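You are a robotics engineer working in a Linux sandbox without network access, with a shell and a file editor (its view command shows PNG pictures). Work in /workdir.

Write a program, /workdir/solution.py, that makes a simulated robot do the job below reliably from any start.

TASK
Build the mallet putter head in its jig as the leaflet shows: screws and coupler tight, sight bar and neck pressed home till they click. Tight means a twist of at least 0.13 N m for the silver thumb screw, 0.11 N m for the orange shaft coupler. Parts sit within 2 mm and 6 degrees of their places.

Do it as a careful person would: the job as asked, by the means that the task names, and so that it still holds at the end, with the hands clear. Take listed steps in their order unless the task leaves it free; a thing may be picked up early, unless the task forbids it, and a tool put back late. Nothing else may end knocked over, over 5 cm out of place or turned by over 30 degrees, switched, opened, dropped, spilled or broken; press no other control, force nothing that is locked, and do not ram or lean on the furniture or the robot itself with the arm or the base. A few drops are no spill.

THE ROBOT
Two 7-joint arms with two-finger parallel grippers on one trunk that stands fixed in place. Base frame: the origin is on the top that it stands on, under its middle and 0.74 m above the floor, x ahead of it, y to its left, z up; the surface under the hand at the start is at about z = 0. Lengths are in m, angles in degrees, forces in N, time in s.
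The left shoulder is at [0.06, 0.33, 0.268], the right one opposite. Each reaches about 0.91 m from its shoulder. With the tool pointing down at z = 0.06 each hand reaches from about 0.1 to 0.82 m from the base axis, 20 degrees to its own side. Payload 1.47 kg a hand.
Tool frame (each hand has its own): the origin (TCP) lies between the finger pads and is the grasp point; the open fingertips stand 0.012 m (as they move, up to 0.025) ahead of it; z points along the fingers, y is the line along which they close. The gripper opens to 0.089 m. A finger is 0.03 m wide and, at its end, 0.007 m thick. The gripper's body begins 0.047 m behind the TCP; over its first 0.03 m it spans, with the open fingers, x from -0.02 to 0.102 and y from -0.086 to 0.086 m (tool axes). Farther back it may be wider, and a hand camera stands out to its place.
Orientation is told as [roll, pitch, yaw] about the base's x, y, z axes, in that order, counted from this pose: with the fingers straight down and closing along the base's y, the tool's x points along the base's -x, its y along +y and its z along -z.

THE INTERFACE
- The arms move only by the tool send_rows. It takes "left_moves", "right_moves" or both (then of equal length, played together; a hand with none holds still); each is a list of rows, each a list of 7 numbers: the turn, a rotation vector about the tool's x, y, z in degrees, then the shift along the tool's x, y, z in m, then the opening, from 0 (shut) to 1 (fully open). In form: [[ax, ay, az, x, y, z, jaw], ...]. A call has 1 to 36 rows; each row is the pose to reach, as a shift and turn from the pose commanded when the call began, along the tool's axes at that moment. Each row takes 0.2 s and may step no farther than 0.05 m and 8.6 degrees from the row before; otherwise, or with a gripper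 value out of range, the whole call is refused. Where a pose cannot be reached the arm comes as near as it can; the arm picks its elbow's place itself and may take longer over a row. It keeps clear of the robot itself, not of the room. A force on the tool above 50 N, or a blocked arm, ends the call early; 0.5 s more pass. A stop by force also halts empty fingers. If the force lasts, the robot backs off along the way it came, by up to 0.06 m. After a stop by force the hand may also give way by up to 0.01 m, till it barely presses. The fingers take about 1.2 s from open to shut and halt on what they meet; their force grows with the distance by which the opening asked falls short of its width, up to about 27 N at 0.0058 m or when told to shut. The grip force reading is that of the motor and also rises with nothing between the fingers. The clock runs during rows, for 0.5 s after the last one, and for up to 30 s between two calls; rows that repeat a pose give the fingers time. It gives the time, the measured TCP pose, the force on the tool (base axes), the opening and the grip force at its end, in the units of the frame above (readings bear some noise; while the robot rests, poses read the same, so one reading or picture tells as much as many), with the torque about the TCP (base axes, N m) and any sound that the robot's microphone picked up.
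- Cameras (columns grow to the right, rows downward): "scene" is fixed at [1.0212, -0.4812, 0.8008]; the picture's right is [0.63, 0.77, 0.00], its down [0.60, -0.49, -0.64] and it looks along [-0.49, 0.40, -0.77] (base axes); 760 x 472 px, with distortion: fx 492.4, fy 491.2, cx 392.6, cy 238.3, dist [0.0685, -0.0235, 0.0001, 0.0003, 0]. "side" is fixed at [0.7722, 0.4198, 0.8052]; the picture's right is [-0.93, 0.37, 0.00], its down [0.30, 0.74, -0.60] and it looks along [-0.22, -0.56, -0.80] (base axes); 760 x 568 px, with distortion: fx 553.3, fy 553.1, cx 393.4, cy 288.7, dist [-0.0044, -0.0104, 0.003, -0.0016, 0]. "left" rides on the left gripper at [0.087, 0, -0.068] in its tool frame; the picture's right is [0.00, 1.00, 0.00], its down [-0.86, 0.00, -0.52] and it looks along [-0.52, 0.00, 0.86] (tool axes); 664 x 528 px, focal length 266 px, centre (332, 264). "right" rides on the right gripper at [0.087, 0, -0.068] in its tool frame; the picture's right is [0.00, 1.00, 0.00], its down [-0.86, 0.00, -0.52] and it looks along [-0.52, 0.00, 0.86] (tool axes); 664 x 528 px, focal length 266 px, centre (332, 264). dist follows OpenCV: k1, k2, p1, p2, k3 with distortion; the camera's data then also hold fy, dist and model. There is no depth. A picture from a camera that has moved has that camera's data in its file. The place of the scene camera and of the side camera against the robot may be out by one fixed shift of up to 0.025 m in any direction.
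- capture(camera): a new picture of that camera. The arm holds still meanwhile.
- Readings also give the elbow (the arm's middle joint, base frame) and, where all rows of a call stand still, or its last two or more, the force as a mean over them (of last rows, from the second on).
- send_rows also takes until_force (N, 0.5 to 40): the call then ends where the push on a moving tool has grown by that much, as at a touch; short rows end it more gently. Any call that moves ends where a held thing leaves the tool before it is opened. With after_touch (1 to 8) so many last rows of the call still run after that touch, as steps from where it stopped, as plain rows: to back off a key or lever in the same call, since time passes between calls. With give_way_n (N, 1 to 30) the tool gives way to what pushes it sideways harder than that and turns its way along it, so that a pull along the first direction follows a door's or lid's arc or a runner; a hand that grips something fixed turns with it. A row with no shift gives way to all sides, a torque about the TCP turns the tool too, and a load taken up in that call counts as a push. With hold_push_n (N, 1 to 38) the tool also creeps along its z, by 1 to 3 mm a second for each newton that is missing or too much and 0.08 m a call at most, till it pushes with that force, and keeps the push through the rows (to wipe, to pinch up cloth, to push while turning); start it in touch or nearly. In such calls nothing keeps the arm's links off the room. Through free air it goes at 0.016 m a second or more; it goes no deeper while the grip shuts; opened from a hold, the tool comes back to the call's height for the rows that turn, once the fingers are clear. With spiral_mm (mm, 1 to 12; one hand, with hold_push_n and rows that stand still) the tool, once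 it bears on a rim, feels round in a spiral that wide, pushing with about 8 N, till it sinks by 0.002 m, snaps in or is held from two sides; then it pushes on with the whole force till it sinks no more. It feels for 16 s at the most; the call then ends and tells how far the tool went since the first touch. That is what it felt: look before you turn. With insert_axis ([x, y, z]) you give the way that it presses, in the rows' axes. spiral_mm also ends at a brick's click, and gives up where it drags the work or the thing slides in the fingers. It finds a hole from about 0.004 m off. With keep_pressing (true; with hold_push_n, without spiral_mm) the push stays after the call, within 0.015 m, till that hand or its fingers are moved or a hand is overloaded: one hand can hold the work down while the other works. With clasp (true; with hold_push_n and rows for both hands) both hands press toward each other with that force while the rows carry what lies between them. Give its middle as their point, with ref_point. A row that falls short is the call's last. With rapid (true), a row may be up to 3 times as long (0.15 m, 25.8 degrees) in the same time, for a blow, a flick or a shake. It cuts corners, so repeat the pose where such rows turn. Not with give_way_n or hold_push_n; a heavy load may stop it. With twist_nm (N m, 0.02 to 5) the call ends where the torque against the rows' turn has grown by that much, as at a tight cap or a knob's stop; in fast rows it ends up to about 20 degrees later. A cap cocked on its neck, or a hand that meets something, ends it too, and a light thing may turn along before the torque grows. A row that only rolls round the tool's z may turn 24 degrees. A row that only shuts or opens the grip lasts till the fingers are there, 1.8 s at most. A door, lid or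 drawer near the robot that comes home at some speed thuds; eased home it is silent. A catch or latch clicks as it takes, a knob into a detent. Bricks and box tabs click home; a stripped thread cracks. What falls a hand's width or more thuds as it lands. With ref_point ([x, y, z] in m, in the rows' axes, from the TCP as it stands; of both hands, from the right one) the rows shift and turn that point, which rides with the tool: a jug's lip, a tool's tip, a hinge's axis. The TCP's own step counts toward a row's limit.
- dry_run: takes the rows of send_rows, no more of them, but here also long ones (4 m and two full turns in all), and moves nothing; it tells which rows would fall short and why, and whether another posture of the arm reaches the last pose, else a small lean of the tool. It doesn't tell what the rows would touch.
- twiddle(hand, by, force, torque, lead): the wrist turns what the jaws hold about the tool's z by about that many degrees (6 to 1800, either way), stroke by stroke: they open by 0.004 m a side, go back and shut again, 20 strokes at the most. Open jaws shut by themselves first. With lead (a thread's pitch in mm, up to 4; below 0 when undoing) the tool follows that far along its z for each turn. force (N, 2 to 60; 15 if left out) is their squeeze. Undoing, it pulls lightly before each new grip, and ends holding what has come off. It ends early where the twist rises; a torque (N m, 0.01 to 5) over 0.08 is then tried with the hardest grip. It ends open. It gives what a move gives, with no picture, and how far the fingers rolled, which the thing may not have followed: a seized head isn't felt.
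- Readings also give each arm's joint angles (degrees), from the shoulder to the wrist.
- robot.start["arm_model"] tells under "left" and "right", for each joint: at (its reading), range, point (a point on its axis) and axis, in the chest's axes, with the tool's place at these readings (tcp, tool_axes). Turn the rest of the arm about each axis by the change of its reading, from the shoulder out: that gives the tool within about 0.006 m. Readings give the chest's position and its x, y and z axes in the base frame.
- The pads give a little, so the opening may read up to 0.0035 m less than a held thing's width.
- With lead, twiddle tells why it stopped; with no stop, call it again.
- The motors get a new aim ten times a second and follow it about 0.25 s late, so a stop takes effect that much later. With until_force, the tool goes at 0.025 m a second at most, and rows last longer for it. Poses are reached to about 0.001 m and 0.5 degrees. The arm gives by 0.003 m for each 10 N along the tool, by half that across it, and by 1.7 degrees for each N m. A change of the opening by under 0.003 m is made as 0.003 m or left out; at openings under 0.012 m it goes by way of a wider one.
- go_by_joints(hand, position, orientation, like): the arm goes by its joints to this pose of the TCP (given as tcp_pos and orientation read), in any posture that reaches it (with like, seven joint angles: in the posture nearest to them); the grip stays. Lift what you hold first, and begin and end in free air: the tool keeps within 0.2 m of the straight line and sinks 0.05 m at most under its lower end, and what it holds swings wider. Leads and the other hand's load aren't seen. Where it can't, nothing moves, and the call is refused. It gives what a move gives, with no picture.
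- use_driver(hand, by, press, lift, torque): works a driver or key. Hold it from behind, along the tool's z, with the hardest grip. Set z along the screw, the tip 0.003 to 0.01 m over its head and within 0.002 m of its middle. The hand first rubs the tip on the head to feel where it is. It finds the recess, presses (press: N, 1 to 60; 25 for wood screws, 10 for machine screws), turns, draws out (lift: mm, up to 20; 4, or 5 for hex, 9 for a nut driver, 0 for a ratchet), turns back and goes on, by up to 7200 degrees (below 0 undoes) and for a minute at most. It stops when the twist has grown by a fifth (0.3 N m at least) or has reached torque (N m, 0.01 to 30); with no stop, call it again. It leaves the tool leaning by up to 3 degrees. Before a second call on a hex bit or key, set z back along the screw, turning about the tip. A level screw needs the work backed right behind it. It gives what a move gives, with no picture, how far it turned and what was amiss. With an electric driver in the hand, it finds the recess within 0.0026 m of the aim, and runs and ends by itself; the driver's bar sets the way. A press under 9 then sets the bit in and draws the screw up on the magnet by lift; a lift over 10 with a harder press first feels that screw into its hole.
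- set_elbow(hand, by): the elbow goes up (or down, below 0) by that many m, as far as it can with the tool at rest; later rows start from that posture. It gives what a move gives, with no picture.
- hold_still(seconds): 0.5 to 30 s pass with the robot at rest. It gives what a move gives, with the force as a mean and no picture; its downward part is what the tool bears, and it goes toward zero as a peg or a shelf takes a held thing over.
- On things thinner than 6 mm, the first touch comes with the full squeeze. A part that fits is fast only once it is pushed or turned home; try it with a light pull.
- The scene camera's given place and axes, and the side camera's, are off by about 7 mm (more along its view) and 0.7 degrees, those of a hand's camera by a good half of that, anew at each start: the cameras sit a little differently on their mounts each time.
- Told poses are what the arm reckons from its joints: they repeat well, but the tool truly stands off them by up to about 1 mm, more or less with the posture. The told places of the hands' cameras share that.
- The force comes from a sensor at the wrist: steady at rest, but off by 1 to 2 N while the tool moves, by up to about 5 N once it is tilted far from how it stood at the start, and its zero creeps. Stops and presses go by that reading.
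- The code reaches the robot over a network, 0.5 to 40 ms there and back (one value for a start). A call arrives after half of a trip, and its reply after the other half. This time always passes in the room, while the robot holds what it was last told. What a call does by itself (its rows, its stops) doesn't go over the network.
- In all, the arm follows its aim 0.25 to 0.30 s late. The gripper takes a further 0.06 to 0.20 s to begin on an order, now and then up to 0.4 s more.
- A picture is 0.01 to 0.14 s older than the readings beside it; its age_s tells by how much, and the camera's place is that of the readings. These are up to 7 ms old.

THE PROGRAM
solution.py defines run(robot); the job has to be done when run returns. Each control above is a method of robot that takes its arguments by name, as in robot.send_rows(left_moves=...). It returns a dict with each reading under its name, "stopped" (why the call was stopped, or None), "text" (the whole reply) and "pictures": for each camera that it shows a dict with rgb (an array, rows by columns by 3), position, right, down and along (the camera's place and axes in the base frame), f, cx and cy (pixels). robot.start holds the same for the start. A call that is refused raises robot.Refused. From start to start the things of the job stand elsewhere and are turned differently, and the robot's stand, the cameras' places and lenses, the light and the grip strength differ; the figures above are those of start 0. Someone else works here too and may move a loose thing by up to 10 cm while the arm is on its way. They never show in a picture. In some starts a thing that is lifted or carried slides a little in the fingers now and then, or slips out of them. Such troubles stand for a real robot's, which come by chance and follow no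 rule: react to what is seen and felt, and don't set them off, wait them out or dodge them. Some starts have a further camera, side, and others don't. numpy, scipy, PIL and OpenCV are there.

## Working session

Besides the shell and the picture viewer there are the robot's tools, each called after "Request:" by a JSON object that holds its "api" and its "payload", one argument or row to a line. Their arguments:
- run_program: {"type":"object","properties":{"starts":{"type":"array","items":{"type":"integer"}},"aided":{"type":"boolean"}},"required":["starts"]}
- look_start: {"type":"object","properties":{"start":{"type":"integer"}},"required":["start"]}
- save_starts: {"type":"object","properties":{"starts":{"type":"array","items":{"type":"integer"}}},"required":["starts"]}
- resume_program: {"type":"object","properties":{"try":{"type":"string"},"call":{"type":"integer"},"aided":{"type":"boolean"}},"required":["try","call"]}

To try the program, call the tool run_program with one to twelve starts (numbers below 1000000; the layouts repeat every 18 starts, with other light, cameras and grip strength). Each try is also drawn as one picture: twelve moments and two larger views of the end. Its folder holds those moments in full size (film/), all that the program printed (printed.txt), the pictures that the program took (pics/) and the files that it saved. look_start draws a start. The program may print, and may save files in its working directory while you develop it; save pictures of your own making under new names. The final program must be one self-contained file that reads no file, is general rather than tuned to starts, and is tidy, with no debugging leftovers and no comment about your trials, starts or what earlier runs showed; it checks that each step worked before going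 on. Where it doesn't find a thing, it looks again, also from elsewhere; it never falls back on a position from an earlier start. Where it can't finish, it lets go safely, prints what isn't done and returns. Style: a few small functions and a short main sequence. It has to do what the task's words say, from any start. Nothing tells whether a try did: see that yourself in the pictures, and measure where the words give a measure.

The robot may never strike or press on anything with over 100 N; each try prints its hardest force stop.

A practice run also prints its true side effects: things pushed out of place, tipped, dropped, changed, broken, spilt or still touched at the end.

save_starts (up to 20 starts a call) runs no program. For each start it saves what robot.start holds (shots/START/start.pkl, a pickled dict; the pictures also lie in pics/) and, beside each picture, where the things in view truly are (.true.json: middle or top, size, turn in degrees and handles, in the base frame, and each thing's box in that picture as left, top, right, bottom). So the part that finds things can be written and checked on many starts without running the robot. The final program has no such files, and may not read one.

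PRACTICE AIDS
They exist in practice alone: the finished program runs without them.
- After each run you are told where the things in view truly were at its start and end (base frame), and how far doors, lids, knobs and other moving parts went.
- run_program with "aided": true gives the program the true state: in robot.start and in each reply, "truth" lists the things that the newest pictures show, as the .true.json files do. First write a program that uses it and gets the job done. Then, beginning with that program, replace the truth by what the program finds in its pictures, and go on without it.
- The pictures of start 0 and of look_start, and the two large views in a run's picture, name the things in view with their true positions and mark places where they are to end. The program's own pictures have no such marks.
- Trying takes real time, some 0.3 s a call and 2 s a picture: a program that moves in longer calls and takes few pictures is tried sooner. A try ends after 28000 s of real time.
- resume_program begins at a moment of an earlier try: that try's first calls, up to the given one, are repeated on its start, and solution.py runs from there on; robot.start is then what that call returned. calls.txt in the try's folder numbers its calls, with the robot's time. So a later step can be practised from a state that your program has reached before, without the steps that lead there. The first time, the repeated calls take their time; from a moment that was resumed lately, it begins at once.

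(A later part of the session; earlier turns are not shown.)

```bash
kill -- -$(cat /tmp/bash_jobs.1000/b36a11e6202b/pid) 2>/dev/null; cd /workdir; ls; ls src dev; wc -l src/*
```

```text
dev
pics
runs
shots
solution.py
src
start0
v
dev:
ba0.py
ba1.py
base0.py
base1.py
build.sh
c1.py
d1.py
d2.py
f1.py
f2.py
found10.pkl
found11.pkl
found12.pkl
found14.pkl
found16.pkl
found17.pkl
found3.pkl
found4.pkl
found5.pkl
found7.pkl
found9.pkl
g1.py
g2.py
g3.py
g4.py
g5.py
gt.pkl
m_survey.py
mont.py
mounts.pkl
p1.py
par.sh
t.py
tk.py

src:
a_head.py
b_shape.py
c_models.py
c_things.py
d_vision.py
e_hand.py
f_find.py
g_grip.py
   66 src/a_head.py
  126 src/b_shape.py
   59 src/c_models.py
   73 src/c_things.py
  164 src/d_vision.py
   90 src/e_hand.py
  130 src/f_find.py
  105 src/g_grip.py
  813 total
```

```bash
cd /workdir; cat src/a_head.py src/b_shape.py src/c_models.py src/c_things.py
```

```text
"""Builds the mallet putter head in its jig.

Every thing has a small solid model whose edges are fitted to the hand cameras' pictures. A part that lies on its
side or upside down is turned by passing it from hand to hand. Lengths are in mm, angles in degrees, and poses are
4 x 4 matrices in the base frame unless a name says otherwise.
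"""
import collections
import functools
import itertools
import operator

import cv2
import numpy as np
from scipy.spatial import cKDTree
from scipy.spatial.transform import Rotation

inv, norm, first = np.linalg.inv, np.linalg.norm, operator.itemgetter(0)


class Failed(Exception):
    """A step that did not work."""


# ---------------------------------------------------------------------------------------------------------- poses

def pose(at=(0, 0, 0), turn=(0, 0, 0)):
    """The pose with this origin and rotation vector."""
    T = np.eye(4)
    T[:3, :3] = cv2.Rodrigues(np.radians(np.array(turn, float)))[0]
    T[:3, 3] = at
    return T


def shift(x=0.0, y=0.0, z=0.0):
    return pose((x, y, z))


def spin(x=0.0, y=0.0, z=0.0):
    return pose(turn=(x, y, z))


def turn_of(T):
    return Rotation.from_matrix(T[:3, :3]).as_rotvec(degrees=True)


def moved(T, points):
    return points @ T[:3, :3].T + T[:3, 3]


def placed(T, at):
    """The same orientation with its origin somewhere else."""
    T = T.copy()
    T[:3, 3] = at
    return T


def unit(v):
    return v / (norm(v, axis=-1, keepdims=True) + 1e-12)


def angle(a, b):
    return np.degrees(np.arccos(np.clip(unit(np.asarray(a, float)) @ unit(np.asarray(b, float)), -1, 1)))


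DOWN = spin(y=180)


# --------------------------------------------------------------------------------------------------------- shapes

def disc(diameter, x=0.0, y=0.0):
    a = np.radians(np.arange(0, 360, 9))
    return np.c_[x + diameter / 2 * np.cos(a), y + diameter / 2 * np.sin(a)]


def rect(x0, x1, y0, y1):
    return np.array([(x0, y0), (x1, y0), (x1, y1), (x0, y1)], float)


def box(length, width, x=0.0, y=0.0):
    return rect(x - length / 2, x + length / 2, y - width / 2, y + width / 2)


def rounded(outline, radius):
    """An anticlockwise outline with its outer corners rounded."""
    outline, points = np.array(outline, float), []
    for a, b, c in zip(np.roll(outline, 1, 0), outline, np.roll(outline, -1, 0)):
        start = np.arctan2(*(b - a)[::-1]) - np.pi / 2
        sweep = (np.arctan2(*(c - b)[::-1]) - np.pi / 2 - start) % (2 * np.pi)
        arc = start + np.linspace(0, sweep, 7)
        centre = b - radius / np.cos(sweep / 2) * np.array([np.cos(arc[3]), np.sin(arc[3])])
        points += list(centre + radius * np.c_[np.cos(arc), np.sin(arc)]) if sweep < np.pi else [b]
    return np.array(points)


def prism_edges(outline, z0, z1, step):
    """Samples of an upright prism's edges as rows of point, direction, two face normals and a 'smooth' flag."""
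    rows, up = [], np.array([0, 0, 1.0])
    corners = np.c_[outline, np.zeros(len(outline))]
    sides = np.roll(corners, -1, 0) - corners
    normals = np.cross(unit(sides), up)
    ends = np.cumsum(norm(sides, axis=1))
    for s in np.arange(step / 2, ends[-1], step):
        k = np.searchsorted(ends, s)
        point = corners[k] + sides[k] - unit(sides[k]) * (ends[k] - s)
        rows += [[*(point + up * z), *unit(sides[k]), *normals[k], *(up * way), 0] for z, way in ((z0, -1), (z1, 1))]
    count = int((z1 - z0) / step + 0.5)
    for corner, before, after in zip(corners, np.roll(normals, 1, 0), normals):
        for z in z0 + (np.arange(count) + 0.5) * (z1 - z0) / max(count, 1):
            rows.append([*(corner + up * z), *up, *before, *after, before @ after > 0.9])
    return np.array(rows)


def line(start, end, normal):
    """Edge samples of a line that is drawn on a flat face."""
    along = np.subtract(end, start)
    points = np.linspace(start, end, int(norm(along) / 1.5))
    return [[*point, *unit(along), *normal, *normal, 0, *normal] for point in points]


def ring(diameter, z):
    """Edge samples of a line that runs round a cylinder."""
    return [[x * diameter / 2, y * diameter / 2, z, -y, x, 0, x, y, 0, x, y, 0, 0, x, y, 0] for x, y in disc(2)]


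class Shape:
    """Upright prisms (outline, z0, z1) less the cuts, with lines marked on them and bevelled edges."""
    CELL = 0.5

    def __init__(self, solids, cuts=(), marks=(), step=1.5, matched=60, bevel=0.0):
        corners = np.array([(*p, z) for outline, *zs in solids for p in outline for z in zs])
        self.low, self.high = corners.min(0), corners.max(0)
        self.centre, self.radius = (self.low + self.high) / 2, norm(self.high - self.low) / 2
        self.corners, self.matched = corners, matched
        self.cells = np.zeros(np.ceil((self.high - self.low) / self.CELL).astype(int) + 4, bool)
        for fill, prisms in ((True, solids), (False, cuts)):
            for prism in prisms:
                self._paint(fill, *prism)
        rows = [self._real_edges(prism_edges(*prism, step)) for prism in (*solids, *cuts)]
        rows = np.vstack(rows + list(marks))
        self.points, self.along, self.face1, self.face2, self.smooth, self.out = np.split(rows, [3, 6, 9, 12, 13], 1)
        self.smooth = self.smooth[:, 0] > 0
        self.lifted = self.points + 0.5 * self.out
        self.points -= 0.7 * bevel * self.out * ((self.face1 * self.out).sum(1, keepdims=True) < 0.9)
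        inner = self.cells.copy()
        for axis, way in itertools.product(range(3), (-1, 1)):
            inner &= np.roll(self.cells, way, axis)
        skin = (np.argwhere(self.cells & ~inner) - 1.5) * self.CELL + self.low
        self.skin = skin[np.unique(np.floor(skin / (1.5 * step)) @ [1e6, 1e3, 1], return_index=True)[1]]

    def _paint(self, fill, outline, z0, z1):
        mask = np.zeros((self.cells.shape[0] * 4, self.cells.shape[1] * 4), np.uint8)
        cv2.fillPoly(mask, [np.int32(((outline - self.low[:2]) / self.CELL + 2) * 4)[:, ::-1].copy()], 1)
        k0, k1 = (max(round((z - self.low[2]) / self.CELL) + 2, 0) for z in (z0, z1))
        self.cells[mask[2::4, 2::4] > 0, k0:k1] = fill

    def _real_edges(self, rows):
        """Keeps the samples that lie on an edge of the whole solid, and adds the direction in which air lies."""
        point, _, a, b, smooth = np.split(rows, [3, 6, 9, 12], 1)
        ways = np.array([a + b, a - b, b - a, -a - b])
        free = ~self.holds(point + 0.8 * ways)
        out = (ways * free[..., None]).sum(0)
        real = np.where(smooth[:, 0] > 0, free[0] & ~free[3], free.sum(0) % 2 == 1)
        return np.c_[rows, np.where(smooth > 0, a, unit(out))][real]

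    def holds(self, points):
        index = np.clip((points - self.low) / self.CELL + 2, 0, np.array(self.cells.shape) - 1).astype(int)
        return self.cells[index[..., 0], index[..., 1], index[..., 2]]

    def hides(self, points, eye):
        """Which of these points the solid hides from the eye, all in the shape's own frame."""
        ways = unit(eye - points)
        nearest = ((self.centre - points) * ways).sum(1)
        test = np.flatnonzero(norm(points + ways * nearest[:, None] - self.centre, axis=1) < self.radius)
        enter = np.maximum(nearest[test] - self.radius, 0)
        steps = enter[:, None] + np.linspace(0.15, 1, 20) ** 2 * min(2 * self.radius, 80)
        hidden = np.zeros(len(points), bool)
        hidden[test] = self.holds(points[test, None] + ways[test, None] * steps[..., None]).any(1)
        return hidden

    def seen_from(self, eye):
        """The indices of the edge samples that show from a point of the shape's own frame."""
        ways = eye - self.points
        front1, front2 = (ways * self.face1).sum(1) > 0, (ways * self.face2).sum(1) > 0
        index = np.flatnonzero(np.where(self.smooth, front1 != front2, (unit(ways) * self.out).sum(1) > -0.7))
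        return index[~self.hides(self.lifted[index], eye)]


    @functools.cache
    def few_seen(self, way):
        """A fixed number of the edge samples that show from this direction."""
        index = self.seen_from(self.centre + 250 * unit(np.array(way)))
        return index[np.linspace(0, len(index) - 1, self.matched).astype(int)]

# The jig's frame lies on the table under its middle, with x toward the putter's face.
TOP = 31
HEAD = [(40, -54), (40, 54), (-9.7, 54), (-46, 31.1), (-46, -31.1), (-9.7, -54)]
BLUE_POCKETS, GOLD_POCKETS = ((-31, -17), (-31, 17)), ((12, -40), (12, 40))
SCREW_HOLES, PINS = ((-13, -35), (-13, 35)), ((-40.6, 0), (31, -43))
JIG = Shape([(rounded(rect(-69.9, 69.9, -84.9, 84.9), 8), 0, 10.4), (rounded(rect(-58, 58, -69, 69), 5), 10.4, 20),
             (rounded(HEAD, 5) * 0.997, 20, TOP), *((disc(3.6, *at), TOP, 35) for at in PINS)],
            [*((disc(17.5, *at), 14, TOP) for at in BLUE_POCKETS + GOLD_POCKETS),
             *((disc(5.6, *at), 14, TOP) for at in SCREW_HOLES), (rect(40, 60, -32, 32), 10.4, 20),
             (rect(22.55, 28.95, -29.9, 29.9), 14, TOP), (rect(31.3, 37.8, -29.9, 29.9), 14, TOP),
             (rect(37, 41, -25.1, 25.1), 14, TOP), (rect(26.3, 35.7, 37.3, 48.7), 14, TOP)], step=2,
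            matched=150)

WEIGHT_BOARD = Shape([(box(169.4, 269.4), 0, 9), (box(89.5, 89.5, -20, -40), 9, 13.5),
                      *((box(55, 7.5, -32.7, y), 9, 16) for y in (42, 92)),
                      *((box(20.5, 73.5, 56.4, y), 9, 13) for y in (-45, 45))],
                     [(box(7, 60, 55.5, y), 9, 13) for y in (-45, 45)], step=2, matched=120)
NECK_BOARD = Shape([(box(149.3, 199.3), 0, 9), *((box(24, 24, x, -70), 9, 20) for x in (-30, 40)),
                    (box(28, 28, -40), 9, 24), (box(40, 6.5, 40), 9, 14), *((disc(7, x, 65), 9, 21) for x in (-34.5, 41))],
                   [(box(9.4, 11.4, -40), 10, 24)], step=2, matched=120)

# A part's frame lies in its underside, with the jig's axes when the part is in its place.
INSERT = Shape([(box(5, 58), 0, 16), (rect(2.5, 5.5, -24.4, 24.4), 0, 16)], bevel=0.2)
DAMPER = Shape([(box(5, 58), 0, 16)], bevel=0.2)
WEIGHT = Shape([(disc(15.8), 0, 16)], step=1, bevel=0.9)
CROWN = Shape([(rounded(HEAD, 5) * 0.998, 0, 3.5), (rect(-28, 16, -5.8, 5.8), 3.5, 12)],
              [(rect(22.4, 45, 33.4, 60), 0, 3.5), *((disc(6, *at), 0, 3.5) for at in SCREW_HOLES + PINS)], matched=80)
SCREW = Shape([(disc(4.5), 0, 9), (disc(9.6), 9, 18.4), (disc(19.4), 18.4, 26.5)], step=1, matched=80, bevel=0.3)
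BAR = Shape([(box(50, 18), 0, 12)], [(box(45, 12.6), 0, 9)], matched=80, bevel=0.3,
            marks=[line((-22, y, 12), (22, y, 12), (0, 0, 1)) for y in (-0.9, 0.9)])
NECK = Shape([(box(8, 10), 0, 13), (box(11.5, 13.4), 13, 38), (rect(-5.75, 18.4, -6.7, 6.7), 38, 46),
              (disc(13, 12), 46, 50.6), (disc(8.6, 12), 50.6, 69), (disc(7.9, 12), 69, 79)], step=1, matched=80)
FERRULE = Shape([(disc(14.6), 0, 18)], [(disc(9.8), 0, 18)], step=1, bevel=0.3,
                marks=[ring(14.6, z) for z in (3.6, 14.4)])
COUPLER = Shape([(disc(14.2), 0, 16), (disc(19), 16, 33.7)], [(disc(8.6), 0, 12)], step=1, matched=80, bevel=0.3)

# The open fingers as their own camera sees them, in the tool's frame turned about its x.
FINGERS = Shape([(rounded(rect(-half, half, back, tip), 2.5), *sorted((side * y0, side * y1))) for side in (-1, 1)
                 for half, back, tip, y0, y1 in ((14.6, -25.6, 11, 44.75, 46.7), (16, -6, 11.3, 46.7, 51.4))], step=0.7)
OPEN = 88.7
MOUNT = placed(spin(y=-31.15) @ spin(z=90), (87, 0, -68))


def fingertip(opening):
    """How far the fingertips stand ahead of the TCP."""
    return np.sqrt(55 ** 2 - (opening / 2 - 9) ** 2) - 30.3


def gripper_boxes(opening, shut=OPEN):
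    """The gripper as boxes in the tool's frame: fingers on their way to shut, links, body, wrist and camera."""
    y, inner, tip = opening / 2, min(opening, shut) / 2, fingertip(min(opening, shut))
    finger = [[(-15.5, inner, tip - 18), (15.5, y + 7, tip)], [(-15.5, inner, tip - 40), (15.5, y + 9, tip - 18)],
              [(-17, y + 3, tip - 58), (17, y + 22, tip - 36)], [(-12, y, -80), (12, 0.45 * y + 66, tip - 54)]]
    mirrored = [[(x0, -y1, z0), (x1, -y0, z1)] for (x0, y0, z0), (x1, y1, z1) in finger]
    body = [[(-26, -52, -80), (26, 52, -47)], [(-58, -52, -160), (60, 52, -76)], [(-55, -55, -300), (55, 55, -150)],
            [(55, -22, -112), (112, 22, -56)]]
    return np.array(finger + mirrored + body, float)



# --------------------------------------------------------------------------------------------------------- things

# A colour is the middle and the spread of log(red / green), log(green / blue) and log(brightness), against the table.
BLUE, GOLD = ((-0.7, -0.6, -0.7), (0.4, 0.4, 1.5)), ((0.22, 0.9, -0.5), (0.25, 0.4, 1.5))
RED, ORANGE = ((0.83, 0.12, -0.8), (0.35, 0.2, 1.5)), ((0.75, 0.62, -0.6), (0.3, 0.3, 1.5))
GREEN, BLACK = ((-0.5, 0.27, -1), (0.3, 0.25, 1.5)), ((0.03, 0.1, -1.3), (0.2, 0.4, 0.6))
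WHITE, SILVER = ((0, 0, 0.3), (0.12, 0.13, 0.6)), ((0, 0.02, -0.2), (0.12, 0.15, 0.8))
WOOD, GREY = ((0.12, 0.21, 0), (0.1, 0.09, 1)), ((0.05, 0.08, -0.8), (0.12, 0.17, 0.4))
AS_IS, X, Y = np.eye(4), np.array([1.0, 0, 0]), np.array([0, 1.0, 0])
ROLLS = [spin(z=a) for a in range(0, 360, 15)]
ROLLS_AND_FLIPS = ROLLS + [roll @ pose((0, 0, 0), (0, 180, 0)) for roll in ROLLS]


class Thing:
    """Something on the table; T is its pose, or None as long as that is not known."""
    holds = ()

    def __init__(self, name, shape, colour, rests=(AS_IS,)):
        self.name, self.shape, self.colour, self.rests, self.T = name, shape, colour, rests, None

    @property
    def skin(self):
        return moved(self.T, self.shape.skin)

    @property
    def centre(self):
        return moved(self.T, self.shape.centre)


class Part(Thing):
    """A loose thing that goes to a seat on its base, where it begins to engage at the height 'way' above the seat.

    A hold is (closing axis, width, point between the pads); only the first one lets a hand put the part in.
    """

    def __init__(self, name, shape, colour, rests, symmetries, holds, base, seat, way):
        super().__init__(name, shape, colour, rests)
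        self.symmetries = [pose(shape.centre) @ turn @ pose(-shape.centre) for turn in symmetries]
        self.holds, self.base, self.seat, self.way, self.done = holds, base, pose(seat), way, False


def leaning(rests, axis, leans=(0, 15)):
    return [pose(turn=axis * lean) @ rest for lean in leans for rest in rests]


def make_things():
    """The jig, the two boards, and the parts in the leaflet's order."""
    jig, round_rests, half_turn = Thing('jig', JIG, SILVER), (AS_IS, spin(y=90)), (AS_IS, spin(z=180))
    insert = Part('face insert', INSERT, WHITE, leaning((*round_rests, spin(y=-90)), X, (0, 15, -15)),
                  (AS_IS, spin(x=180)), [(X, 8, (1.5, 0, 13)), (Y, 58, (0, 0, 8))], jig, (34.55, 0, 14), 17)
    damper = Part('damper', DAMPER, RED, leaning(round_rests, X), (*half_turn, spin(x=180), spin(y=180)),
                  [(X, 5, (0, 0, 13)), (Y, 58, (0, 0, 8))], jig, (25.75, 0, 14), 17)
    weights = [Part(name, WEIGHT, colour, round_rests, ROLLS_AND_FLIPS, [(Y, 16, (0, 0, 13)), (Y, 16, (0, 0, 3.5))],
                    jig, (*at, 14), 17)
               for name, colour, pockets in (('blue weight', BLUE, BLUE_POCKETS), ('gold weight', GOLD, GOLD_POCKETS))
               for at in pockets]
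    crown = Part('crown', CROWN, GREEN, [AS_IS] + [inv(roll) @ spin(x=11) @ roll for roll in ROLLS[::3]], [AS_IS],
                 [(Y, 11.6, (-4, 0, 9.5))], jig, (0, 0, TOP), 4)
    screws = [Part('thumb screw', SCREW, SILVER, [spin(y=a) for a in (0, 67, 97, 180)], ROLLS,
                   [(Y, 19.4, (0, 0, 22)), (Y, 9.6, (0, 0, 12)), (Y, 4.5, (0, 0, 6))], jig, (*at, TOP - 5.5), 9)
              for at in SCREW_HOLES]
    bar = Part('sight bar', BAR, WHITE, leaning((AS_IS, spin(x=90), spin(x=180)), Y), half_turn,
               [(Y, 18, (0, 0, 8)), (X, 50, (0, 0, 6))], crown, (-6, 0, 3.5), 9)
    neck = Part('neck', NECK, GREY, (AS_IS, spin(x=90), spin(x=-90)), [AS_IS],
                [(Y, 13.4, (4, 0, 39)), (X, 11.5, (0, 0, 20))], jig, (31, 43, TOP - 13), 13)
    ferrule = Part('ferrule', FERRULE, BLACK, round_rests, ROLLS_AND_FLIPS,
                   [(Y, 14.6, (0, 0, 14.5)), (Y, 14.6, (0, 0, 4))], neck, (12, 0, 50.6), 28.4)
    coupler = Part('coupler', COUPLER, ORANGE, [spin(y=a) for a in (0, 75, 90, 107, 180)], ROLLS,
                   [(Y, 19, (0, 0, 22)), (Y, 14.2, (0, 0, 9))], neck, (12, 0, 68.6), 10.4)
    return [jig, Thing('weight board', WEIGHT_BOARD, WOOD), Thing('neck board', NECK_BOARD, WOOD),
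            insert, damper, *weights, crown, *screws, bar, neck, ferrule, coupler]
```

```bash
cd /workdir; cat src/d_vision.py src/e_hand.py
```

```text
# --------------------------------------------------------------------------------------------------------- seeing

FAINT = 160
TABLE = np.stack(np.meshgrid(np.arange(360, 730, 4), np.arange(-620, 620, 4), (7, 16, 24, 50), indexing='ij'), -1)


class Picture:
    """A hand camera's picture, with the tool's pose and the grippers that may stand in the way."""

    def __init__(self, data, tool, mount, grippers=(), white=170):
        self.tool, self.mount, self.grippers, self.white = tool, mount, grippers, white
        self.f, self.centre = data['f'], np.array([data['cx'], data['cy']]) - 0.5
        rgb = cv2.GaussianBlur(data['rgb'].astype(np.float32), (0, 0), 0.7)
        self.rgb, self.size = rgb.astype(np.uint8), np.array(rgb.shape[1::-1])
        tone = rgb / (0.5 * cv2.GaussianBlur(rgb.mean(2), (0, 0), 3)[..., None] + 60)
        self.gx, self.gy = (cv2.Sobel(tone, cv2.CV_32F, *way, scale=1000).astype(np.int16) for way in ((1, 0), (0, 1)))
        self.noise = float(np.median(norm(self.gx[:300:2, ::2], axis=2)))

    @property
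    def camera(self):
        return self.tool @ self.mount

    def pixels(self, points):
        """Where points of the camera's frame show."""
        return points[..., :2] / np.maximum(points[..., 2:], 1) * self.f + self.centre

    def covers(self, points):
        """Which points of the base frame lie in the picture with no gripper in front of them."""
        pixels = self.pixels(moved(inv(self.camera), points))
        seen = ((pixels > 3) & (pixels < self.size - 4)).all(1)
        for tool, boxes in self.grippers:
            seen &= ~boxes_hide(boxes, moved(inv(tool), points), moved(inv(tool), self.camera[:3, 3]))
        return seen

    def outline(self, shape, in_camera, others=()):
        """The shape's visible edge samples: their indices, pixels and normals in the picture."""
        index = shape.seen_from(inv(in_camera)[:3, 3])
        world = moved(self.camera @ in_camera, shape.lifted[index])
        keep = self.covers(world)
        for other, T in others:
            keep &= ~other.hides(moved(inv(T), world), moved(inv(T), self.camera[:3, 3]))
        index = index[keep]
        points = moved(in_camera, shape.points[index])
        pixels = self.pixels(points)
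        along = self.pixels(points + shape.along[index] @ in_camera[:3, :3].T) - pixels
        keep = norm(along, axis=1) * points[:, 2] / self.f > 0.3
        return index[keep], pixels[keep], unit(along[keep]) @ [[0, 1], [-1, 0]]

    def edge_maps(self):
        """For each of eight directions, how near a clear edge across it lies to each pixel (0 to 255)."""
        gx, gy = self.gx.astype(np.float32), self.gy.astype(np.float32)
        xx, yy, xy = (np.einsum('ijk,ijk->ij', a, b) for a, b in ((gx, gx), (gy, gy), (gx, gy)))
        strength = np.maximum(np.sqrt(xx + yy) - 2 * self.noise, 0)
        direction = np.round(np.arctan2(2 * xy, xx - yy) * 4 / np.pi).astype(int) % 8
        clear = 255 * strength / (strength + 2 * FAINT)
        maps = [cv2.dilate(clear * (direction == k), np.ones((3, 3))) for k in range(8)]
        maps = [np.maximum(maps[k], 0.7 * np.maximum(maps[k - 1], maps[k - 7])) for k in range(8)]
        return np.uint8([np.maximum(cv2.blur(m, (3, 3)) - 0.5 * cv2.blur(m, (21, 21)), 0) for m in maps])

    def table(self):
        """The pixels of the grid of points over the table, and which of them show."""
        seen = np.array([self.covers(row) for row in TABLE.reshape(len(TABLE), -1, 3)])
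        points = moved(inv(self.camera), TABLE.reshape(*seen.shape, 3))
        return self.pixels(points).astype(np.float32), seen & (norm(points, axis=2) < 1.7 * self.camera[2, 3])

    def table_colour(self):
        colours = sample(self.rgb, self.table[0])[self.table[1]].astype(float)
        warmth = (colours[:, 0] - colours[:, 2]) / (colours.sum(1) + 1)
        return np.median(colours[warmth < np.median(warmth)], 0)

    def likeness(self, colour, rgb):
        """How like a colour these pixels of the picture are (0 to 1)."""
        mix = np.float32([[1, 0, 1 / 3], [-1, 1, 1 / 3], [0, -1, 1 / 3]])
        off = (np.log(rgb / np.float32(self.white) + 0.08) @ mix - np.float32(colour[0])) / np.float32(colour[1])
        return np.exp(-np.einsum('ijk,ijk->ij', off, off))

    def explain(self, thing):
        """Takes the edges of a thing that has been found out of the search for the others."""
        _, pixels, normals = self.outline(thing.shape, inv(self.camera) @ thing.T)
        directions = np.round(np.arctan2(normals[:, 1], normals[:, 0]) * 8 / np.pi)
        for k, edges in enumerate(self.edge_maps):
            columns, rows = np.int32(np.round(pixels[(directions - k + 2) % 8 < 5])).T
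            mask = np.zeros_like(edges)
            mask[rows, columns] = 1
            edges[cv2.dilate(mask, np.ones((5, 5))) > 0] //= 3

    def edge_strength(self, pixels, normals):
        """How sharply the colour changes across the given normals, at pixels of shape (samples, offsets, 2)."""
        gx, gy = (sample(g, pixels) for g in (self.gx, self.gy))
        nx, ny = normals[:, None, None, 0], normals[:, None, None, 1]
        across, along = norm(gx * nx + gy * ny, axis=2), norm(gy * nx - gx * ny, axis=2)
        return np.maximum(across - along - self.noise, 0)

    def match(self, shape, poses, offsets):
        """A quick score of the shape's edges for each of the poses (rows), shifted by each offset (columns)."""
        T = inv(self.camera) @ poses
        R, at = T[:, :3, :3], T[:, None, :3, 3]
        index = np.array([shape.few_seen(tuple(way)) for way in np.round(4 * unit((-at @ R)[:, 0] - shape.centre))])
        points = shape.points[index] @ R.transpose(0, 2, 1) + at
        pixels = self.pixels(points)
        along = self.pixels(points + shape.along[index] @ R.transpose(0, 2, 1)) - pixels
        direction = np.round(np.arctan2(along[..., 1], along[..., 0]) * 8 / np.pi + 4).astype(int) % 8
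        middle = points.mean((0, 1))
        shifts = self.pixels(middle + offsets @ self.camera[:3, :3]) - self.pixels(middle)
        width, height = self.size
        inside = ((pixels > 0) & (pixels < self.size - 1)).all(2)
        flat = np.int32(np.round(pixels) @ [1, width] + direction * width * height)
        values = self.edge_maps.take(flat[..., None] + np.int32(np.round(shifts) @ [1, width]), mode='clip')
        return (values * inside[..., None]).sum(1, dtype=np.int32) / (255 * shape.matched)

    def nearest_edges(self, pixels, normals, reach):
        """For each sample, how far along its normal the best edge lies and how clear it is (0 to 1)."""
        offsets = np.arange(-reach - 1, reach + 1.1, 0.5)
        strength = self.edge_strength(pixels[:, None] + normals[:, None] * offsets[:, None], normals)
        before, middle, after = strength[:, :-2], strength[:, 1:-1], strength[:, 2:]
        clear = middle / (middle + FAINT) * ((middle >= before) & (middle > after))
        best = np.arange(len(pixels)), np.argmax(clear * np.exp(-(offsets[1:-1] / reach) ** 2), 1)
        fine = (before[best] - after[best]) / (2 * (before + after - 2 * middle)[best] - 1e-9)
        return offsets[1:-1][best[1]] + 0.5 * np.clip(fine, -1, 1), clear[best]


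def sample(image, pixels):
    pixels = pixels.astype(np.float32)
    return cv2.remap(image, pixels[..., 0], pixels[..., 1], cv2.INTER_LINEAR)


def boxes_hide(boxes, points, eye):
    """Which points lie behind one of the boxes (rows of low and high corner), seen from the eye."""
    ways = (eye - points)[:, None] + 1e-9
    a, b = (boxes[:, 0] - points[:, None]) / ways, (boxes[:, 1] - points[:, None]) / ways
    enter, leave = np.minimum(a, b).max(2), np.maximum(a, b).min(2)
    return ((enter < leave) & (leave > 0.02) & (leave < 0.9)).any(1)


def adjust(sights, spread, reaches=(6, 4, 3, 2, 1.5, 1.5)):
    """Fits parameters, each zero give or take its spread, so that shapes' edges fall on the pictures' edges.

    sights(x) lists (picture, shape, the shape's pose in the camera's frame, the things that may hide it).
    Returns the parameters and the share of the edges that was found, for each sight.
    """
    spread = np.array(spread, float)
    x, nudge = np.zeros(len(spread)), np.eye(len(spread)) * 0.01
    for reach in reaches:
        nudged = [sights(x + d) for d in nudge]
        slopes, misses, weights = [], [], []
        for k, (picture, shape, T, others) in enumerate(sights(x)):
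            index, pixels, normals = picture.outline(shape, T, others)
            miss, clear = picture.nearest_edges(pixels, normals, reach) if len(index) else (np.zeros(0),) * 2
            ends = np.array([picture.pixels(moved(s[k][2], shape.points[index])) for s in nudged])
            slopes.append(((ends - pixels) * normals).sum(2).T * 100)
            misses.append(miss)
            weights.append(clear)
        J, miss, clear = np.vstack(slopes), np.concatenate(misses), np.concatenate(weights)
        step = np.zeros(len(x))
        for scale in (1, 0.5, 0.3, 0.3):
            weight = clear / (1 + ((miss - J @ step) / (scale * reach)) ** 2) ** 2 / reach ** 2
            step = np.linalg.solve(J.T * weight @ J + np.diag(spread ** -2), J.T * weight @ miss - x / spread ** 2)
        x = x + step
    found = [clear * np.exp(-((miss - J @ step) / 0.9) ** 2) for J, miss, clear in zip(slopes, misses, weights)]
    return x, found


# --------------------------------------------------------------------------------------------------------- moving

def upright(at, yaw):
    """The tool's pose with the fingers straight down."""
    return pose(at, (0, 0, yaw)) @ DOWN


def lean_and_yaw(T):
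    """Splits a tool's orientation into a yaw with the fingers down, followed by a lean (a rotation vector)."""
    lean = unit(np.cross((0, 0, -1), T[:3, 2])) * angle((0, 0, -1), T[:3, 2])
    flat = pose(turn=-lean) @ T @ DOWN
    return lean, np.degrees(np.arctan2(flat[1, 0], flat[0, 0]))


def wrap(degrees, middle=0.0):
    return (degrees - middle + 180) % 360 - 180 + middle


class Hand:
    """One arm with its gripper and camera."""

    def __init__(self, robot, name):
        self.robot, self.name, self.side = robot, name, 1 if name == 'left' else -1
        self.shoulder = np.array([60, 330 * self.side, 268])
        self.mount, self.white, self.opening, self.other = MOUNT, 170, OPEN, None
        self.yaw, self.part, self.grip = 180 + 90 * self.side, None, None
        self.read(robot.start)

    def read(self, reply):
        self.reply = reply
        self.T = np.eye(4)
        self.T[:3, :3] = Rotation.from_euler('xyz', reply[f'{self.name}_orientation'], degrees=True).as_matrix()
        self.T = placed(self.T @ DOWN, np.multiply(reply[f'{self.name}_tcp_pos'], 1000))
        self.width = reply[f'{self.name}_grip_width'] * 1000
        self.force = np.array(reply[f'{self.name}_contact_force'])
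        self.joints = reply[f'{self.name}_joint angles']
        return reply

    def heading(self, T):
        """The direction from the shoulder to the wrist; the wrist's range of yaw begins and ends there."""
        way = moved(T, np.array([0, 0, -247])) - self.shoulder
        return np.degrees(np.arctan2(way[1], way[0]))

    def can_reach(self, T):
        wrist = moved(T, np.array([0, 0, -247]))
        near = 280 < norm(wrist - self.shoulder) < 720
        return near and abs(wrap(lean_and_yaw(T)[1] - self.heading(T) - 180)) < 160

    def path(self, goals, step):
        """The poses, a row apart, on straight lines through the goals, with the wrist kept inside its range."""
        lean, yaw = lean_and_yaw(self.T)
        last = np.r_[self.T[:3, 3], lean, wrap(yaw, self.heading(self.T) + 180 + self.side * self.joints[6])]
        for goal in goals:
            lean, yaw = lean_and_yaw(goal)
            near = abs(wrap(yaw - last[6])) < 25
            end = np.r_[goal[:3, 3], lean, wrap(yaw, last[6] if near else self.heading(goal) + 180)]
            change = end - last
            count = int(max(norm(change[:3]) / step, (norm(change[3:6]) + abs(change[6])) / 8)) + 1
            for k in range(1, count + 1):
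                x = last + change * k / count
                yield pose(x[:3], x[3:6]) @ spin(z=x[6]) @ DOWN
            last = end

    def move(self, *goals, opening=None, step=45, rest=1, **options):
        """Moves through the goals, if any, while the fingers go to the opening. Returns why it stopped early."""
        self.opening = self.opening if opening is None else min(opening, OPEN)
        poses = list(self.path(goals or [self.T], step))
        poses += poses[-1:] * rest
        while poses:
            batch, poses = [inv(self.T) @ T for T in poses[:36]], poses[36:]
            rows = [[*turn_of(T), *T[:3, 3] / 1000, self.opening / OPEN] for T in batch]
            self.read(self.robot.send_rows(**{f'{self.name}_moves': np.array(rows).tolist()}, **options))
            if self.reply['stopped']:
                break
        return self.reply['stopped']

    def swing(self, T):
        """Goes to a pose in free air by the joints, which brings the elbow back to its natural place."""
        heading = self.heading(T)
        like = [-self.side * heading, 0, 0, 110, 0, 70, self.side * wrap(lean_and_yaw(T)[1] - heading - 180)]
        orientation = Rotation.from_matrix((T @ DOWN)[:3, :3]).as_euler('xyz', degrees=True)
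        self.read(self.robot.go_by_joints(hand=self.name, position=(T[:3, 3] / 1000).tolist(),
                                          orientation=orientation.tolist(), like=np.array(like).tolist()))

    def look(self):
        data = self.robot.capture(camera=self.name)['pictures'][self.name]
        grippers = [(self.T, gripper_boxes(self.width)[:-1]), (self.other.T, gripper_boxes(self.other.width))]
        return Picture(data, self.T, self.mount, grippers, self.white)
```

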